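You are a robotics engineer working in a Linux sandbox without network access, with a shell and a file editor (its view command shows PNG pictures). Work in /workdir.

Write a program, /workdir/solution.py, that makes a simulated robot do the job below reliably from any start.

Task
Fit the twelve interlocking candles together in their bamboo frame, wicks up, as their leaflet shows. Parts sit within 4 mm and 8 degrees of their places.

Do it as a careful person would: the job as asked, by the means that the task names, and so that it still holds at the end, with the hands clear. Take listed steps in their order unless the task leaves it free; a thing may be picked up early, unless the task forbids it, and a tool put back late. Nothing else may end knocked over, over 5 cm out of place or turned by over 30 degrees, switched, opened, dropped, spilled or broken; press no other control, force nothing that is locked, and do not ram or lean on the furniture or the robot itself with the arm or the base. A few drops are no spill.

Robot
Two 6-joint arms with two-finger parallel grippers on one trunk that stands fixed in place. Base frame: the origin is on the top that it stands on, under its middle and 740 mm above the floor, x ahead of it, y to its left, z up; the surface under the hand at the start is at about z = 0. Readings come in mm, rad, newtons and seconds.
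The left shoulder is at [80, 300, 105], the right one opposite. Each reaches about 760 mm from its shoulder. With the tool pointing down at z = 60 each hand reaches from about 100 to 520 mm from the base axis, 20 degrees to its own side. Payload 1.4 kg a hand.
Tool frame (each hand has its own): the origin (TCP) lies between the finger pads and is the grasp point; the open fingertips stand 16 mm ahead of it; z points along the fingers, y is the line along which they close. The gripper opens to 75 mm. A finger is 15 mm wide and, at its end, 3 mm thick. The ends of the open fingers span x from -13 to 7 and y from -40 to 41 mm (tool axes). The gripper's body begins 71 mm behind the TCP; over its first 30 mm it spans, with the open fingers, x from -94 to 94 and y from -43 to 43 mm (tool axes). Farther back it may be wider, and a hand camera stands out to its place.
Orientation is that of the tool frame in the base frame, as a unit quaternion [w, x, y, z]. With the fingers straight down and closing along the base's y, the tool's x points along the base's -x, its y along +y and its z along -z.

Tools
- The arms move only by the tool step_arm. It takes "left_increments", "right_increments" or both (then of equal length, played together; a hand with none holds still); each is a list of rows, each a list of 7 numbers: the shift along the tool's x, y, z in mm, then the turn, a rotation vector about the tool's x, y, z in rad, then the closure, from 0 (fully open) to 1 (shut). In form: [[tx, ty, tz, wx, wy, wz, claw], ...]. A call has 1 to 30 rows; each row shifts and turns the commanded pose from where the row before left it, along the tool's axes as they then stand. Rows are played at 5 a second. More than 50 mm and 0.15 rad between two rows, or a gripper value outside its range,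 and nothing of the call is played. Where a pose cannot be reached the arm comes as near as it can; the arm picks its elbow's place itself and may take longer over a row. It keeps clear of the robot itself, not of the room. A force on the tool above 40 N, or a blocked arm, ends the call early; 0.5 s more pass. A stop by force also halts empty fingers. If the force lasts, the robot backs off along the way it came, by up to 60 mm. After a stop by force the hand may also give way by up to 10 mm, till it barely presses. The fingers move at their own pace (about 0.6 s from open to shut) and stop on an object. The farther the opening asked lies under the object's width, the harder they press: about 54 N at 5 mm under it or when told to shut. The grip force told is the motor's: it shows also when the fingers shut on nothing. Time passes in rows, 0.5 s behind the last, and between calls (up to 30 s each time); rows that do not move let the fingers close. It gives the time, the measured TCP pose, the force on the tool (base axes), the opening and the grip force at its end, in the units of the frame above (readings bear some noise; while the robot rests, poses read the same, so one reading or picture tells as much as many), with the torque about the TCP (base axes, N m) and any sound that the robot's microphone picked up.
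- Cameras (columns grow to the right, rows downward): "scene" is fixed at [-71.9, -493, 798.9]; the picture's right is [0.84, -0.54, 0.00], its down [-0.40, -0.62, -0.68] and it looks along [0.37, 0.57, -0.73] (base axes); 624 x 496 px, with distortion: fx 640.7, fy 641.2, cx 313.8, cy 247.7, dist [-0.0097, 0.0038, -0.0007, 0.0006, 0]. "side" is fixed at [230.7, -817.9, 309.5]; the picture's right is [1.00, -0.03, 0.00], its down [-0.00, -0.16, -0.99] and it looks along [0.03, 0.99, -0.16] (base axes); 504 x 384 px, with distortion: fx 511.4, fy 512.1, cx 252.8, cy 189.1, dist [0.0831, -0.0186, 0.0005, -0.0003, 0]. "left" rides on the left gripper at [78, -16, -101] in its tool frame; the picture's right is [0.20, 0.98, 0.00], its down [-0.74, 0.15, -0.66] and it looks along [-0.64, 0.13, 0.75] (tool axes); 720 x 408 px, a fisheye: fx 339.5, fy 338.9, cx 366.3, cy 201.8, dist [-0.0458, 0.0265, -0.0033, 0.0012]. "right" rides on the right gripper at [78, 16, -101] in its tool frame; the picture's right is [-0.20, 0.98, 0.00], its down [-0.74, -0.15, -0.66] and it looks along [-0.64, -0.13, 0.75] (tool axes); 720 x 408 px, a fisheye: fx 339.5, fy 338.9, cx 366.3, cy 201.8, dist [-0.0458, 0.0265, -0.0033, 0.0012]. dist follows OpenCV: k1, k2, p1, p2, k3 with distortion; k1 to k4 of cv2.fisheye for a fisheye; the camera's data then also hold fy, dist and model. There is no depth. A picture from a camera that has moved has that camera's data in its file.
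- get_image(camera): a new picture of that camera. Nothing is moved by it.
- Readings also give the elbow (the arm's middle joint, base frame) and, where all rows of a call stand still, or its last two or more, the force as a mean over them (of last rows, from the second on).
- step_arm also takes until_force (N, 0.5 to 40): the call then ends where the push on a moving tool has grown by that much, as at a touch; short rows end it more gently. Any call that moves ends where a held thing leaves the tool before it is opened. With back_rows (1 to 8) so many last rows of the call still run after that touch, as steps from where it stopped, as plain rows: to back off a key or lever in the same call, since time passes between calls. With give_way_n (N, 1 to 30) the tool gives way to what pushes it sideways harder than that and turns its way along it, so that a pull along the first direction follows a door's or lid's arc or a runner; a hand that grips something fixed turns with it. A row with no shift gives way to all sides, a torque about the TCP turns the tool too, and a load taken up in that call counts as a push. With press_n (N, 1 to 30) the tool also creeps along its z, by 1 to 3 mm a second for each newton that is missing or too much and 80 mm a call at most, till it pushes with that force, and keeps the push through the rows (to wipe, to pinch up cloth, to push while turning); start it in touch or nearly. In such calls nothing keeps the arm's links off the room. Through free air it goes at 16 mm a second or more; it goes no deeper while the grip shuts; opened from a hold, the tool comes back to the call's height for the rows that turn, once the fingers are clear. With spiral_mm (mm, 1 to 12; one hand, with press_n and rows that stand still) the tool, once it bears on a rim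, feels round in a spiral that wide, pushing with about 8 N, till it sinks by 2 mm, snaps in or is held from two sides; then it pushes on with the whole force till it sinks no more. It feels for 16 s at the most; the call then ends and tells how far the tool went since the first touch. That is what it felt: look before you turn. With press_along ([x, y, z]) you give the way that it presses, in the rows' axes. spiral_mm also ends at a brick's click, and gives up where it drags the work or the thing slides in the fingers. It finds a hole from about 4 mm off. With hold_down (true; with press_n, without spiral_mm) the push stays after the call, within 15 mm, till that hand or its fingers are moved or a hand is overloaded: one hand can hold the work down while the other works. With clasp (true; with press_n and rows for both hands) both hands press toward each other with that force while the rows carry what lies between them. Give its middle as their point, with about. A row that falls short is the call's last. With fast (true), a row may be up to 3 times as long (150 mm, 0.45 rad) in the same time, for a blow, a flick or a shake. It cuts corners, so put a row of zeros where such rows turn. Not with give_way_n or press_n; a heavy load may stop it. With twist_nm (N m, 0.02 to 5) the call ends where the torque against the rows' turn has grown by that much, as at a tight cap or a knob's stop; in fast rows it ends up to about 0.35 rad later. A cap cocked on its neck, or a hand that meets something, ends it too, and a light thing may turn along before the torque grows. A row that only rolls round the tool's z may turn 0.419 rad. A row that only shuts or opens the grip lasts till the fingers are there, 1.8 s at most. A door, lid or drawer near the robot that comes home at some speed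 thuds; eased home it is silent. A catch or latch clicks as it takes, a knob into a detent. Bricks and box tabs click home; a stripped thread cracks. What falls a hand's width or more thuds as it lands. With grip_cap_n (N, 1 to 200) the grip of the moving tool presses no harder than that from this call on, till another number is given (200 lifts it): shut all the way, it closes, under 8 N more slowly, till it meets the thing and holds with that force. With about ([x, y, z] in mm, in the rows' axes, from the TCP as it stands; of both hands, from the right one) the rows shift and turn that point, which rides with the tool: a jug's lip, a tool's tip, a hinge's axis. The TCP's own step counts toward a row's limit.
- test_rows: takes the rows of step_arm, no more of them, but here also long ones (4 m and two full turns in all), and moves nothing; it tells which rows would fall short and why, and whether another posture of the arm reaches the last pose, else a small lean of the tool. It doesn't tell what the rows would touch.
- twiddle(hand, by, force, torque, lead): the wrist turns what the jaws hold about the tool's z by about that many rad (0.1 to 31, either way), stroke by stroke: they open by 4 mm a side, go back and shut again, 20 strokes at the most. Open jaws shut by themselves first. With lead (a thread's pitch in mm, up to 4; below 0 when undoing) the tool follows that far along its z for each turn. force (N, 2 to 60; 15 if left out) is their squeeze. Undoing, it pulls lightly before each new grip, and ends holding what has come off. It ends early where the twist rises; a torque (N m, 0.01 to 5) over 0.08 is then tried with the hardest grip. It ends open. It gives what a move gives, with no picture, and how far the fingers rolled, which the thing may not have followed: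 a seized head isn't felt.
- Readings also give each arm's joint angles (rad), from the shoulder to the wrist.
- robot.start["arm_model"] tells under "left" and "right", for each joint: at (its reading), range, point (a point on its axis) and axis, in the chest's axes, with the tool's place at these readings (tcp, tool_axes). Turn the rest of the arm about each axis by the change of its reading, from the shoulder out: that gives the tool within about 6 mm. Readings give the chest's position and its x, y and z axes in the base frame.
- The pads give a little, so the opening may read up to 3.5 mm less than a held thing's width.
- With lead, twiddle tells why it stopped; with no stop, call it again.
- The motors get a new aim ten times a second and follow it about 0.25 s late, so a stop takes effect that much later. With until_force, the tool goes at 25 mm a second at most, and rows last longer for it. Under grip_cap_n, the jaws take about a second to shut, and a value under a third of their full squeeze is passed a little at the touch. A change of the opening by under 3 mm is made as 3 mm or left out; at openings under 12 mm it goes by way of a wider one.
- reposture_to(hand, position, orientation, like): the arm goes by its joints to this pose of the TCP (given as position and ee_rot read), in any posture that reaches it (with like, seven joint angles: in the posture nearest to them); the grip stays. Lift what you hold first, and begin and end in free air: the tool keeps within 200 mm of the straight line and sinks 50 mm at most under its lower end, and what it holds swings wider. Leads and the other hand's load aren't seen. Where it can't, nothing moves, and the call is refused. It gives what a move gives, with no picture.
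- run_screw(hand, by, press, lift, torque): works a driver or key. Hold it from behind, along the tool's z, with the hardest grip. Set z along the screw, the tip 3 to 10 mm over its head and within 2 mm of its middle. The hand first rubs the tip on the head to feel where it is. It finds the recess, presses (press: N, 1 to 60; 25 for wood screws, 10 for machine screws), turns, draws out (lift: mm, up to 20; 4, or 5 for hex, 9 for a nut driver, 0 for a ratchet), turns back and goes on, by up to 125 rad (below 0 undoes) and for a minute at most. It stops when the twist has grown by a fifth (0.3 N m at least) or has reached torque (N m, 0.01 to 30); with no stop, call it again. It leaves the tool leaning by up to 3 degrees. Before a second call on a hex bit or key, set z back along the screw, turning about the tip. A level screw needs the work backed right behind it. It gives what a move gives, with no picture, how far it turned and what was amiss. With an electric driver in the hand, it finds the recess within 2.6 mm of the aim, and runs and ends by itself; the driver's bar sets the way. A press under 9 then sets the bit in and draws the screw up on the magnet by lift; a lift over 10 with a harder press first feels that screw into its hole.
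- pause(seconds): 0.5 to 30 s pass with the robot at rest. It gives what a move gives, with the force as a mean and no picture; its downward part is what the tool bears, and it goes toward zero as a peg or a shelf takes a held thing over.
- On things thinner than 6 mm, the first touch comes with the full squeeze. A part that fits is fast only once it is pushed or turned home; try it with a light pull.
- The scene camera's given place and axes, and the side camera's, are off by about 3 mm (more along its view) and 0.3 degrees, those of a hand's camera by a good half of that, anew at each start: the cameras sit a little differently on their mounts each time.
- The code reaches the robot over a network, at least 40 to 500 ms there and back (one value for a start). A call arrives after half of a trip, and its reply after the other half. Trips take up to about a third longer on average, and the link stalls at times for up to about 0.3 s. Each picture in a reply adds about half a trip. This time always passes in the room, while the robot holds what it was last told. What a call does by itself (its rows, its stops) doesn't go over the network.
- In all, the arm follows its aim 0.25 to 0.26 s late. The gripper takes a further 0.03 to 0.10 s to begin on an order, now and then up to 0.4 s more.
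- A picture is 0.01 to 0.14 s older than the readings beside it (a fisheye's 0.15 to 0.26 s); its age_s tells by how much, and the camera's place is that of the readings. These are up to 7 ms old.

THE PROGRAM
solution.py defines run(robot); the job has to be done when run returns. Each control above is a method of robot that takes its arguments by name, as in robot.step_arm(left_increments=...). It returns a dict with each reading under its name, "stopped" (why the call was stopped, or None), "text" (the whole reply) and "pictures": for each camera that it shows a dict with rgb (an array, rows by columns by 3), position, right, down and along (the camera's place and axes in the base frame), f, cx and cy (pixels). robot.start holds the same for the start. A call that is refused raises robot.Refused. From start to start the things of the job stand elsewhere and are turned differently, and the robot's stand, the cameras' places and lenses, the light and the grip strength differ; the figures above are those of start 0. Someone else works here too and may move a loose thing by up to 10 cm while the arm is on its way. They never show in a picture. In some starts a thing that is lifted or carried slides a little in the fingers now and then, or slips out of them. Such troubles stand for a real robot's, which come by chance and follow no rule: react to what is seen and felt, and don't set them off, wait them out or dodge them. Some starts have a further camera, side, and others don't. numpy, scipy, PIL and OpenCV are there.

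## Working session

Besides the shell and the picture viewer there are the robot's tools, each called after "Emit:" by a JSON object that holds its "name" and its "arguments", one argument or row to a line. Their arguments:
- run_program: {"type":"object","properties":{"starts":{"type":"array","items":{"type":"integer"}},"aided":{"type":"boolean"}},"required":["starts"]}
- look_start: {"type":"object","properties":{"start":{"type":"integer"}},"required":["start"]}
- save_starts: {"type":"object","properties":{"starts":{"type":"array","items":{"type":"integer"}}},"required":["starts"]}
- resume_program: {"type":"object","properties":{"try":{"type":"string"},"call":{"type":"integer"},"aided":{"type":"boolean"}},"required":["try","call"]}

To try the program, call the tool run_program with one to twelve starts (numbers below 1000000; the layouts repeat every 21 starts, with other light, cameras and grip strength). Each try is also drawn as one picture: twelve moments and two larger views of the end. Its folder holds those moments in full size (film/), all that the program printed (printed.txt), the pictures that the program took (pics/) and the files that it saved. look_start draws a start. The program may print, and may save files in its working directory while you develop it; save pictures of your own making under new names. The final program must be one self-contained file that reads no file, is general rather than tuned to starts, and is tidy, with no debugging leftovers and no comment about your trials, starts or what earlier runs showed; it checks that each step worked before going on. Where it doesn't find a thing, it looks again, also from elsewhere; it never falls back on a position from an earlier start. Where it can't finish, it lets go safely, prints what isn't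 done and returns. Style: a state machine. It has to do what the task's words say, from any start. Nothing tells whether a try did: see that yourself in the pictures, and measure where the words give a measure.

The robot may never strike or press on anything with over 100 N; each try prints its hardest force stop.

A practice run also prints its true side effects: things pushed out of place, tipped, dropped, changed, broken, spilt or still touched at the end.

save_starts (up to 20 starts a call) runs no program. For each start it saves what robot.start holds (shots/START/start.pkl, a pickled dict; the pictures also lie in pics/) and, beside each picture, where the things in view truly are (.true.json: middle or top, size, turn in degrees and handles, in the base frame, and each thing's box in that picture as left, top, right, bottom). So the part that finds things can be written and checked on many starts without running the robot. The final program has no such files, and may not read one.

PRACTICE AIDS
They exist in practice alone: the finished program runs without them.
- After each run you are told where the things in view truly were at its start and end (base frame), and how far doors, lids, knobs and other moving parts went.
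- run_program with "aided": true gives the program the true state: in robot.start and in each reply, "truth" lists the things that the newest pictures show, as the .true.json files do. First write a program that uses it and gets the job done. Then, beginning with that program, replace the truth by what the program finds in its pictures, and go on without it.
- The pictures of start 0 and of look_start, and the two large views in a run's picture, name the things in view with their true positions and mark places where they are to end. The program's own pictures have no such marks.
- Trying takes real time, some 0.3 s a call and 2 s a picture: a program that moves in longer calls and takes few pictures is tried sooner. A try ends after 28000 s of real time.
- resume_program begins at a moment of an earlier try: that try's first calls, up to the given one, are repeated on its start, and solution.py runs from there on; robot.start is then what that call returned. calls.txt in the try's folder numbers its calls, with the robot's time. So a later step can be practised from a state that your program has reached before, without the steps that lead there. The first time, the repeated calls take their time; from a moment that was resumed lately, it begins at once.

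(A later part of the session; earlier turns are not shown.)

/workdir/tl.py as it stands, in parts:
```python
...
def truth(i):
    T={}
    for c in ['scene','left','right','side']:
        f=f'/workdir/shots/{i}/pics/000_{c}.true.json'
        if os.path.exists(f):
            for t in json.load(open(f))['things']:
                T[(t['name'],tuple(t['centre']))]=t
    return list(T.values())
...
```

```bash
cd /workdir && cat src/i_job.py dbg.py rec.py dev.py mk.sh t15.py t12.py
```

```text
# ---------------------------------------------------------------- the job

# Joint readings from which the hand cameras see the whole table.
SURVEY = {
    "left": [(0.85, 0.55, 1.1, 1.45, 2.2, -1.6), (0.75, -0.15, 2.15, 1.45, 2.3, -1.8), (0.3, 0.05, 1.75, 1.45, 2.2, -1.65),
             (0.25, 0.05, 1.8, 1.45, 2.05, -1.0), (-0.1, 0.15, 1.7, 1.45, 0.85, 1.25), (0.85, 0.3, 1.5, 1.45, 0.8, 0.75)],
    "right": [(0.25, 0.05, 1.6, 1.45, 1.1, 1.2), (0.2, -0.15, 1.9, 1.45, 0.95, 1.7), (-0.15, 0.1, 1.4, 1.45, 1.15, 1.75)],
}


def misfit(first, second):
    """How far apart two poses of a candle put the corners of its foot, seen from above."""
    corners = [(x, y, 0.0) for x in (-HALF, HALF) for y in (-HALF, HALF)]
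    return np.linalg.norm((apply(first, corners) - apply(second, corners))[:, :2], axis=1).max()


class GiveUp(Exception):
    """The job can't be finished."""


class Job:
    """The state machine: each state is a method that returns the next state."""

    def __init__(self, robot):
        self.robot = robot
        self.arms = [Arm(robot, side) for side in PARKED]
        self.world = Map(self.arms)
        self.planner = self.arm = self.candle = self.plan = self.hold = None
        self.tries = collections.Counter()

    def run(self):
        state = self.survey
        while state:
            state = state()

    # ------------------------------------------------------------ helpers

    def picture(self, arm):
        reply = self.robot.get_image(camera=arm.side)
        return arm.view_of(reply["pictures"][arm.side])

    def look(self):
        """Takes a picture with the working hand and learns from it. Gives the view and the names of what was seen."""
        arm, view = self.arm, self.picture(self.arm)
        if self.hold is not None:
            self.hold = find_held(view, self.candle, view.pose @ inverse(arm.lens), self.hold)
        carried = [] if self.hold is None else [self.candle.at(self.hold)]
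        return view, self.world.absorb(arm, arm.measured, view, carried)

    def way_to(self, arm, angles, opening):
        load = None if self.hold is None else apply(self.hold, self.candle.shape.points[::8])
        way = self.planner.route(arm, angles, opening, self.world.known(), load) if angles is not None else None
        if way is None:
            raise GiveUp("no clear way")
        return way

    def park(self, arm):
        arm.move(self.way_to(arm, PARKED[arm.side], arm.width))

    def hover(self, tool, height):
        """Brings the tool from close by to rest at this height over a pose."""
        self.arm.settle([self.arm.solve_leaning(raised(tool, height), 0.0)])

    # ------------------------------------------------------------ states

    def survey(self):
        """Looks over the whole table, and maps the parts and what else is in the way."""
        for arm in self.arms:
            arm.calibrate(self.robot.start["pictures"][arm.side])
        self.arms[1].move([PARKED["right"]], opening=0)
        shots = []
        for arm in self.arms:
            for angles in SURVEY[arm.side]:
                arm.settle([np.array(angles)], opening=0)
                shots.append((arm, arm.measured, self.picture(arm)))
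            arm.move([PARKED[arm.side]])
        for _ in range(2):
            self.world.covariance *= 2
            for shot in shots:
                self.world.absorb(*shot)
        views, frame = [view for _, _, view in shots], self.world.frame
        if sum(grain_side(view, frame) for view in views) < 0:
            frame.pose = frame.pose @ turn("z", math.pi)
        self.planner = Planner(self.world, Room(views, self.world.known(), self.arms))
        return self.choose

    def choose(self):
        """Picks the leaflet's next candle, and the hand and the grip for it."""
        name = next((name for name in ORDER if name not in self.world.placed), None)
        if name is None:
            return self.finish
        self.candle = self.world.candles[name]
        self.tries[name] += 1
        if self.tries[name] > 5:
            raise GiveUp(name)
        self.plan = self.planner.choose(self.candle, self.arm)
        if self.plan is None:
            raise GiveUp("no grip for " + name)
        if self.arm not in (None, self.plan.arm):
            self.park(self.arm)
        self.arm = self.plan.arm
        return self.approach

    def approach(self):
        """Brings the open hand over the candle, and makes sure that the candle is there."""
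        arm, candle = self.arm, self.candle
        arm.settle(self.way_to(arm, arm.solve(raised(candle.pose @ self.plan.grip, PICK_RISE)), APPROACH_OPENING), APPROACH_OPENING)
        for attempt in range(3):
            _, seen = self.look()
            if candle.name not in seen:
                raise GiveUp("not seen")
            tool = candle.pose @ self.plan.grip
            off = misfit(arm.tool(), tool)
            if off > 10:
                return self.choose
            self.hover(tool, PICK_RISE)
            if off < 5:
                return self.grip
        return self.choose

    def grip(self):
        """Goes down, pinches the candle and lifts it."""
        arm, candle = self.arm, self.candle
        tool = candle.pose @ self.plan.grip
        if arm.glide(tool, np.linspace(PICK_RISE, 0, 6)[1:]) < 5:
            arm.set_opening(0)
            if abs(arm.width - GRIP_WIDTH + 1) < 3:
                self.hold, candle.pose = inverse(arm.tool()) @ candle.pose, None
                return self.carry
            arm.set_opening(APPROACH_OPENING)
        arm.glide(tool, np.linspace(0, PICK_RISE, 4)[1:])
        return self.approach

    def target(self):
        """Where the candle in hand is to stand."""
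        return self.world.seat(self.candle) if self.plan.into_frame else self.plan.goal

    def carry(self):
        arm, height = self.arm, SLOT_RISE if self.plan.into_frame else PICK_RISE
        arm.settle(self.way_to(arm, arm.solve(raised(self.target() @ inverse(self.hold), height)), GRIP_WIDTH))
        return self.align if self.plan.into_frame else self.set_down

    def align(self):
        """Holds the candle exactly over its place, by what the hand's camera shows of both."""
        for attempt in range(3):
            _, seen = self.look()
            if self.hold is None:
                raise GiveUp("lost")
            seat = self.target()
            off = misfit(self.arm.tool() @ self.hold, seat)
            self.hover(seat @ inverse(self.hold), SLOT_RISE)
            if off < 3:
                break
        if misfit(self.arm.tool() @ self.hold, seat) > 0.8:
            self.hover(seat @ inverse(self.hold), SLOT_RISE)
        return self.insert

    def insert(self):
        """Lowers the candle between its neighbours as far as the fingers can follow."""
        arm, seat = self.arm, self.target()
        tool = seat @ inverse(self.hold)
        last = self.planner.release_rise(arm, tool, self.world.known())
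        entry = HEIGHT + np.r_[np.arange(2.5, -3, -0.7), -4, -5.5, -7]
        if arm.glide(tool, entry) > 4 or arm.glide(tool, np.linspace(entry[-1], last, 7)[1:]) > 4:
            arm.glide(tool, np.arange(arm.tool()[2, 3] - tool[2, 3], SLOT_RISE + 6, 6))
            self.tries["insert", self.candle.name] += 1
            if self.tries["insert", self.candle.name] > 4:
                raise GiveUp("blocked")
            self.hover(tool, SLOT_RISE)
            return self.align
        arm.set_opening(RELEASE_OPENING)
        arm.glide(tool, np.linspace(last, SLOT_RISE, 5)[1:])
        self.hold = None
        self.world.put(self.candle, seat, 1.5, 2 * DEG)
        self.world.placed.append(self.candle.name)
        self.world.allow_for_jostling()
        arm.settle([arm.solve_leaning(raised(tool, SLOT_RISE), 0.0)], APPROACH_OPENING)
        return self.check

    def check(self):
        """Makes sure that the candle has gone all the way down."""
        view, seen = self.look()
        if self.candle.name not in seen:
            raise GiveUp("not seated")
        return self.choose

    def set_down(self):
        """Stands the candle on a free spot, to take it again in a better way."""
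        arm = self.arm
        self.look()
        if self.hold is None:
            raise GiveUp("lost")
        tool = self.plan.goal @ inverse(self.hold)
        arm.glide(tool, np.r_[np.linspace(PICK_RISE, 3, 5), 1, -0.5])
        where = arm.tool() @ self.hold
        arm.set_opening(APPROACH_OPENING)
        arm.glide(tool, np.linspace(0, PICK_RISE, 4)[1:])
        self.hold = None
        self.world.put(self.candle, flat_pose(*where[:2, 3], yaw_of(where)), 3.0, 3 * DEG)
        return self.choose

    def finish(self):
        self.park(self.arm)
        return None
import time as _time, traceback as _tb, copy as _copy
np.set_printoptions(precision=2,suppress=True,linewidth=200)
_out=open('trace.txt','w')
def _snap(J):
    W=J.world
    return dict(poses=[b.pose for b in W.bodies],told=[b.told_from for b in W.bodies],placed=list(W.placed),cov=W.covariance.copy(),
      arms=[{k:_copy.copy(v) for k,v in vars(A).items() if k not in('robot','linkage') and not callable(v)} for A in J.arms],hold=J.hold,candle=J.candle and J.candle.name,arm=J.arm and J.arm.side)
def _instrument(J,robot):
    t0=_time.process_time(); w0=_time.time()
    def P(*a): print('[%d|%d|%.0f]'%(len(robot.log)-1,robot.pics,_time.process_time()-t0),*a,flush=True,file=_out)
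    def state(n):
        f=getattr(J,n)
        def g(*a,**k):
            robot.tag=n
            r=f(*a,**k); s=''
            if n=='choose' and J.plan and r and r.__name__=='approach': s='%s %s q%d t%d %s at %s'%(J.candle.name,J.plan.arm.side,J.plan.key[0],round(J.plan.key[1]/DEG),'IN' if J.plan.into_frame else 'detour',J.candle.pose[:2,3].round())
            if J.arm and n in('grip','insert','set_down'): s='width %.1f'%J.arm.width
            P(n,'->',r and r.__name__,s); return r
        g.__name__=n; setattr(J,n,g)
    for n in Job.STATES if hasattr(Job,'STATES') else 'survey choose approach grip carry align insert check set_down finish'.split(): state(n)
    look=J.look
    def lk(*a,**k):
        robot.snaps[len(robot.log)]=_snap(J); h=J.hold; t=J.arm.tool()
        r=look(*a,**k); s=''
        if h is not None and J.hold is not None:
            d=difference(J.hold,h); s='hold change %s %s'%(d[:3],d[3:]/DEG)
            if J.plan.into_frame and J.world.frame.pose is not None:
                tg=J.target(); d=difference(J.arm.tool()@J.hold,tg); e=difference(tg,J.world.frame.pose@slot(J.candle.name)); s+=' off %s %s seat %s'%(d[:3],d[3:]/DEG,np.r_[e[:2],e[5]/DEG])
        d=difference(J.arm.tool(),t)
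        P('   look',' '.join(n[:3] for n in r[1]),'shift',d[:3].round(1),s); return r
    J.look=lk
    for A in J.arms:
        def wrap_(A=A,rise=A.glide,settle=A.settle):
            def rs(t,h,*a,**k):
                r=rise(t,h,*a,**k); P('     glide to %.1f'%h[-1],difference(A.tool(),raised(t,h[-1]))[:3],'F',A.force); return r
            def st(way,*a,**k):
                settle(way,*a,**k)
                if J.planner: P('     settle',len(way),difference(A.tool(),A.tool(way[-1]))[:3])
            A.glide,A.settle=rs,st
        wrap_()
def run(robot):
    robot=Recorder(robot); J=Job(robot); _instrument(J,robot); w0=_time.time()
    try: J.run()
    except Exception: _tb.print_exc(file=_out)
    finally:
        robot.save(); _out.close(); T=open('trace.txt').read().splitlines(); print('real %.0f placed %d |'%(_time.time()-w0,len(J.world.placed)),T[-1][:100])

import pickle as _pickle
class Recorder:
    def __init__(s,robot):
        s._r=robot; s.start=robot.start; s.Refused=robot.Refused; s.log=[('start',{},s.pack(robot.start),'')]; s.tag=''; s.snaps={}; s.pics=0
    def pack(s,r):
        r=dict(r)
        if 'pictures' in r: r['pictures']={c:{a:(cv2.imencode('.png',b)[1] if a=='rgb' else b) for a,b in p.items()} for c,p in r['pictures'].items()}
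        return r
    def __getattr__(s,n):
        def f(**k):
            r=getattr(s._r,n)(**k); s.log.append((n,k,s.pack(r),s.tag)); s.pics+=n=='get_image'; return r
        return f
    def save(s):
        _pickle.dump(s.log,open('log.pkl','wb')); _pickle.dump(s.snaps,open('snaps.pkl','wb'))
import glob,pickle,json,sys
for f in sorted(glob.glob('/workdir/src/[a-y]_*.py')): exec(compile(open(f).read(),f,'exec'))
from tl import truth,start
np.set_printoptions(precision=2,suppress=True,linewidth=170)
SH={n:CandleShape(s) for n,s in CANDLES.items()}; SH['frame']=FrameShape()
def true_bodies(tr):
    out={}
    for t in tr:
        n=t['name'].split()[0]; n='frame' if n=='bamboo' else n
        if n in SH and ('candle' in t['name']):
            P=flat_pose(*t['centre'][:2],t['yaw']*DEG,t['centre'][2]-(13 if n=='frame' else 17))
            out[n]=Body(n,SH[n],P@pose(np.r_[-SH[n].box.mean(0)[:2],0]))
    return out
def draw(view,bodies,scale=2,crop=None,col=(0,255,0),im=None):
    if im is None: im=cv2.resize(view.image[:,:,::-1].astype(np.uint8),None,fx=scale,fy=scale,interpolation=cv2.INTER_CUBIC)
    for b in bodies:
        p,_=visible_edges(view,b,bodies)
        for u in view.project(apply(b.pose,p)): cv2.circle(im,tuple(np.round(((u+.5)*scale-.5)*16).astype(int)),10,col,-1,cv2.LINE_AA,4)
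    if crop: im=im[crop[1]*scale:crop[3]*scale,crop[0]*scale:crop[2]*scale]
    return im
def grid(t,n):
    t=list(t)+[t[0]*0]*(-len(t)%n); return np.vstack([np.hstack(t[i:i+n]) for i in range(0,len(t),n)])
def loadpic(f):
    d=json.load(open(f+'.json')); d['rgb']=cv2.imread(f+'.png')[:,:,::-1].copy(); return d
def loadlog(run):
    d=sorted(glob.glob(f'/workdir/runs/{run}*'),key=len)[0]; L=pickle.load(open(d+'/log.pkl','rb'))
    for n,k,r,t in L:
        for p in r.get('pictures',{}).values(): p['rgb']=cv2.imdecode(p['rgb'],1)
    return L
class Fake:
    def __init__(s,st): s.start=st
def replay(run):
    """yields (arm, picture, tag, reply) for each hand picture, with the arms' readings kept up"""
    L=loadlog(run); s=L[0][2]; AR={c:Arm(Fake(s),c) for c in ('left','right')}
    for c,A in AR.items(): A.calibrate(s['pictures'][c])
    for n,k,r,t in L[1:]:
        for c,A in AR.items():
            if c+'_position' in r: A.read(r)
            if n=='get_image' and c in r['pictures']: yield A,r['pictures'][c],t,r
def against_truth(M,B):
    """rigid planar alignment of the map to the truth; per-body errors"""
    ks=[b for b in M.known() if b.name in B]; P=np.array([b.pose[:2,3] for b in ks]); Q=np.array([B[b.name].pose[:2,3] for b in ks])
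    ok=np.linalg.norm(P-Q-np.median(P-Q,0),axis=1)<30
    p=P-P[ok].mean(0); q=Q-Q[ok].mean(0); a=np.arctan2(np.cross(p[ok],q[ok]).sum(),(p[ok]*q[ok]).sum()); R=rotation((0,0,a))[:2,:2]
    E={b.name:(np.linalg.norm(R@pp-qq),wrap((yaw_of(b.pose)+a-yaw_of(B[b.name].pose))*(2 if b.name=='frame' else 1))/DEG/(2 if b.name=='frame' else 1)) for b,pp,qq in zip(ks,p,q)}
    return a/DEG,(Q[ok]-P[ok]).mean(0),E
def surveyed(i):
    bp,vp,er=pickle.load(open('v/map%d.pkl'%i,'rb')); V=[];AR=[]
    for (A,p,t,r),P in zip(replay('007_start%d'%i),vp):
        v=A.view_of(p); v.pose=P; V.append(v)
        if A not in AR: AR.append(A)
    M=Map(AR)
    for b,P in zip(M.bodies,bp): b.pose=P
    for A,e in zip(AR,er): A.errors=e
    return M,V
def room_picture(R,M):
    im=cv2.applyColorMap(np.clip(R.heights*.8+40*(R.heights>0),0,255).astype(np.uint8),cv2.COLORMAP_JET)[::-1,::-1]; im=cv2.resize(im,None,fx=2,fy=2,interpolation=0)
    for b in M.known():
        P=apply(b.pose,b.shape.points)
        for p in P: im[int((TABLE_XS[-1]-p[0])/2),int((TABLE_YS[-1]-p[1])/2)]=255
    return im
class Past:
    """a recorded try; at(n) gives the Job as it stood before the picture of call n"""
    def __init__(s,run):
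        s.dir=sorted(glob.glob(f'/workdir/runs/{run}*'),key=len)[0]; s.L=pickle.load(open(s.dir+'/log.pkl','rb')); s.snaps=pickle.load(open(s.dir+'/snaps.pkl','rb'))
        s.start=s.reply(0); s.Refused=Exception
    def reply(s,n):
        r=dict(s.L[n][2]); r['pictures']={c:dict(p,rgb=cv2.imdecode(p['rgb'],1)) for c,p in r.get('pictures',{}).items()}; return r
    def get_image(s,camera): return s.reply(s.n)
    def truth(s,n): return true_bodies(s.L[n][2]['truth'])
    def at(s,n):
        s.n=n; d=pickle.loads(pickle.dumps(s.snaps[n]))
        if not hasattr(s,'J'): s.J=Job(s)
        J=s.J; W=J.world
        for b,P,t in zip(W.bodies,d['poses'],d['told']): b.pose=P; b.told_from=t
        W.placed=d['placed']; W.covariance=d['cov']
        for A,v in zip(J.arms,d['arms']): vars(A).update(v)
        J.hold=d['hold']; J.candle=W.candles.get(d['candle']); J.arm=next(A for A in J.arms if A.side==d['arm'])
        return J
    def shown(s,n,scale=2,crop=(160,0,580,330)):
        J=s.at(n); v,seen=J.look(); B=J.world.known()
        if J.hold is not None: B=B+[J.candle.at(v.pose@inverse(J.arm.lens)@J.hold)]
        im=draw(v,B,scale,crop).copy(); cv2.putText(im,'%d %s'%(n,s.L[n][3]),(5,20),0,.6,(255,255,255),2); return im
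#!/bin/bash
# mk.sh exp.py : library parts + recorder + experiment -> solution.py
cat src/[a-y]_*.py rec.py $1 > solution.py; python3 -m py_compile solution.py
from dev import *
import time
for i in map(int,sys.argv[1:]):
    M,V=surveyed(i); R=Room(V,M.known(),M.arms); B=true_bodies(truth(i)); t0=time.time()
    if abs(wrap(yaw_of(M.frame.pose)-yaw_of(B['frame'].pose)))>1.5: M.frame.pose=M.frame.pose@turn('z',np.pi)
    P=Planner(M,R); out=[]; act=None
    for n in ORDER:
        c=M.candles[n]; s=n+':'
        for k in range(4):
            p=P.choose(c,act)
            if p is None: s+='NONE'; break
            act=p.arm; others=[b for b in M.known() if b is not c]
            m=P.pick_merit(p.arm,p.key,c.pose@p.grip,others)
            for A in M.arms: A.measured=PARKED[A.side]-A.errors[:6]
            q=p.arm.solve(raised(c.pose@p.grip,PICK_RISE)); w1=P.route(p.arm,q,50,M.known())
            p.arm.measured=q-p.arm.errors[:6]; load=apply(inverse(p.grip),c.shape.points[::8])
            w2=P.route(p.arm,p.arm.solve(raised(p.goal@p.grip,SLOT_RISE if p.into_frame else PICK_RISE)),35,others,load)
            s+='%s%d/%d(%d)%s '%(p.arm.side[0],p.key[0],round(p.key[1]/DEG),m,'' if w1 and w2 else 'NOWAY%d%d'%(w1 is None,w2 is None)); c.pose=p.goal
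            if p.into_frame: break
        c.pose=M.frame.pose@slot(n); M.placed.append(n); out.append(s)
    print(i,round(time.time()-t0),' '.join(out))
from dev import *
import time,warnings; warnings.simplefilter('ignore',DeprecationWarning)
for i in map(int,sys.argv[1:]):
    B=true_bodies(truth(i)); M=None; S=[]; t0=time.time()
    for A,p,t,r in replay('007_start%d'%i): S.append((A,A.measured.copy(),A.view_of(p)))
    M=Map([S[0][0],S[-1][0]])
    for ps in range(2):
        out=[]
        for A,q,v in S:
            seen=M.absorb(A,q,v); out.append(len(seen))
            if len(sys.argv)==2: print(A.side,seen,A.play/DEG,round(time.time()-t0,1))
        a,d,E=against_truth(M,B)
        print(i,out,'missing',[b.name for b in M.bodies if b.pose is None],'gauge',round(a,1),d.round(),'max err',np.abs(list(E.values())).max(0),[n for n,e in E.items() if e[0]>3 or abs(e[1])>3],round(time.time()-t0,1))
    print('   ',[np.r_[A.errors[:6]/DEG,A.errors[6:9],A.errors[9:]/DEG].round(1) for A in M.arms])
    pickle.dump(([b.pose for b in M.bodies],[v.pose for A,q,v in S],[A.errors for A in M.arms]),open('v/map%d.pkl'%i,'wb'))
```

```bash
cd /workdir && cat e2.py; ls runs; ls v | head -80; cat tl.py; python3 - <<'E'
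from tl import *
for t in truth(0): print(t)
E
```

```text
PARK={'left':(0,-.4,1.95,1.45,1.57,0),'right':(.15,-.4,1.85,1.45,1.57,0)}
SURVEY={'left':[(.85,.55,1.1,1.45,2.2,-1.6),(.75,-.15,2.15,1.45,2.3,-1.8),(.3,.05,1.75,1.45,2.2,-1.65),(.25,.05,1.8,1.45,2.05,-1.),(-.1,.15,1.7,1.45,.85,1.25),(.85,.3,1.5,1.45,.8,.75)],
 'right':[(.25,.05,1.6,1.45,1.1,1.2),(.2,-.15,1.9,1.45,.95,1.7),(-.15,.1,1.4,1.45,1.15,1.75)]}
def run(robot):
    robot=Recorder(robot)
    try:
        AR={c:Arm(robot,c) for c in PARK}
        RU=np.array([.014,.014,.024,-.024,.024,.03])
        AR['right'].move([np.array(PARK['right'])],opening=0)
        for c,A in AR.items():
            for q in SURVEY[c]:
                q=np.array(q); rows=A.rows_through([q-RU],45)
                A.play_rows(rows+[q-RU,q-.6*RU,q-.3*RU,q,q],0)
                robot.tag='survey'; robot.get_image(camera=c)
            A.move([np.array(PARK[c])])
    finally: robot.save()
003_start0
004_start0
005_start0
006_start0
007_start0
007_start1
007_start10
007_start2
007_start3
007_start4
007_start5
007_start6
007_start7
007_start8
007_start9
008_start0
009_start0
009_start1
009_start2
010_start1
010_start2
011_start0
011_start11
011_start12
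011_start2
011_start4
011_start6
012_start4
a.png
b.png
col.pkl
fits4.pkl
fits4b.pkl
grain.png
lay.png
map0.pkl
map1.pkl
map10.pkl
map2.pkl
map3.pkl
map4.pkl
map5.pkl
map6.pkl
map7.pkl
map8.pkl
map9.pkl
o1.txt
o2.txt
r1.pkl
r2.pkl
sc0.png
sc1.png
sc2.png
import json,pickle,os,numpy as np
def truth(i):
    T={}
    for c in ['scene','left','right','side']:
        f=f'/workdir/shots/{i}/pics/000_{c}.true.json'
        if os.path.exists(f):
            for t in json.load(open(f))['things']:
                T[(t['name'],tuple(t['centre']))]=t
    return list(T.values())
def start(i): return pickle.load(open(f'/workdir/shots/{i}/start.pkl','rb'))
{'name': 'bamboo candle frame', 'centre': [321.0, -19.0, 13.0], 'size': [169.0, 133.0, 26.0], 'yaw': 92.0, 'tilt': 0, 'foot_top_z': [0.0, 26.0], 'box': [252, 262, 350, 315]}
{'name': 'yellow interlocking candle', 'centre': [455.0, 35.0, 17.0], 'size': [46.0, 46.0, 34.0], 'yaw': 72.0, 'tilt': 0, 'foot_top_z': [0.0, 34.0], 'box': [354, 260, 382, 287]}
{'name': 'white interlocking candle', 'centre': [400.0, -164.0, 17.0], 'size': [46.0, 35.0, 34.0], 'yaw': -145.0, 'tilt': 0, 'foot_top_z': [0.0, 34.0], 'box': [349, 302, 365, 338]}
{'name': 'grey interlocking candle', 'centre': [235.0, 124.0, 17.0], 'size': [35.0, 46.0, 34.0], 'yaw': 155.0, 'tilt': 0, 'foot_top_z': [0.0, 34.0], 'box': [229, 247, 254, 272]}
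{'name': 'purple interlocking candle', 'centre': [120.0, -115.0, 17.0], 'size': [46.0, 46.0, 34.0], 'yaw': -160.0, 'tilt': 0, 'foot_top_z': [0.0, 34.0], 'box': [145, 293, 181, 329]}
{'name': 'teal interlocking candle', 'centre': [190.0, -85.0, 17.0], 'size': [35.0, 35.0, 34.0], 'yaw': -178.0, 'tilt': 0, 'foot_top_z': [0.0, 34.0], 'box': [201, 286, 225, 317]}
{'name': 'pink interlocking candle', 'centre': [342.0, 191.0, 17.0], 'size': [46.0, 56.0, 34.0], 'yaw': 176.0, 'tilt': 0, 'foot_top_z': [0.0, 34.0], 'box': [283, 237, 306, 260]}
{'name': 'green interlocking candle', 'centre': [452.0, 352.0, 17.0], 'size': [56.0, 46.0, 34.0], 'yaw': -173.0, 'tilt': 0, 'foot_top_z': [0.0, 34.0], 'box': [322, 220, 347, 239]}
{'name': 'orange interlocking candle', 'centre': [486.0, -48.0, 17.0], 'size': [35.0, 35.0, 34.0], 'yaw': 144.0, 'tilt': 0, 'foot_top_z': [0.0, 34.0], 'box': [387, 275, 406, 306]}
{'name': 'blue interlocking candle', 'centre': [183.0, 22.0, 17.0], 'size': [46.0, 46.0, 34.0], 'yaw': 71.0, 'tilt': 0, 'foot_top_z': [0.0, 34.0], 'box': [199, 264, 227, 290]}
{'name': 'brown interlocking candle', 'centre': [485.0, 204.0, 17.0], 'size': [35.0, 35.0, 34.0], 'yaw': -13.0, 'tilt': 0, 'foot_top_z': [0.0, 34.0], 'box': [354, 235, 372, 257]}
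{'name': 'red interlocking candle', 'centre': [200.0, 231.0, 17.0], 'size': [56.0, 35.0, 34.0], 'yaw': -45.0, 'tilt': 0, 'foot_top_z': [0.0, 34.0], 'box': [214, 233, 237, 255]}
{'name': 'black interlocking candle', 'centre': [230.0, 348.0, 17.0], 'size': [35.0, 46.0, 34.0], 'yaw': 120.0, 'tilt': 0, 'foot_top_z': [0.0, 34.0], 'box': [231, 220, 252, 239]}
{'name': 'corner post', 'centre': [390.0, -290.0, 55.0], 'size': [18.0, 18.0, 100.0], 'yaw': -90.0, 'tilt': 0, 'foot_top_z': [5.0, 105.0], 'box': [374, 291, 399, 375]}
{'name': 'corner post', 'centre': [440.0, -290.0, 55.0], 'size': [18.0, 18.0, 100.0], 'yaw': -90.0, 'tilt': 0, 'foot_top_z': [5.0, 105.0], 'box': [418, 290, 446, 375]}
{'name': 'corner post', 'centre': [390.0, -240.0, 55.0], 'size': [18.0, 18.0, 100.0], 'yaw': -90.0, 'tilt': 0, 'foot_top_z': [5.0, 105.0], 'box': [363, 275, 385, 352]}
```

View /workdir/start0/pics/000_scene.png

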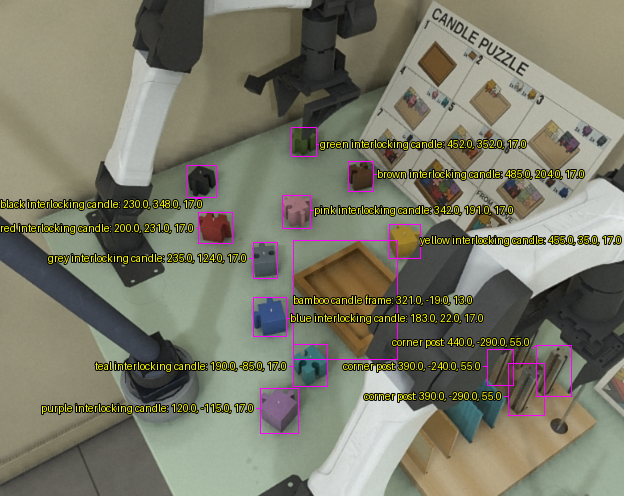

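```bash
cd /workdir && ./mk.sh e2.py && echo ok
```

```text
ok
```

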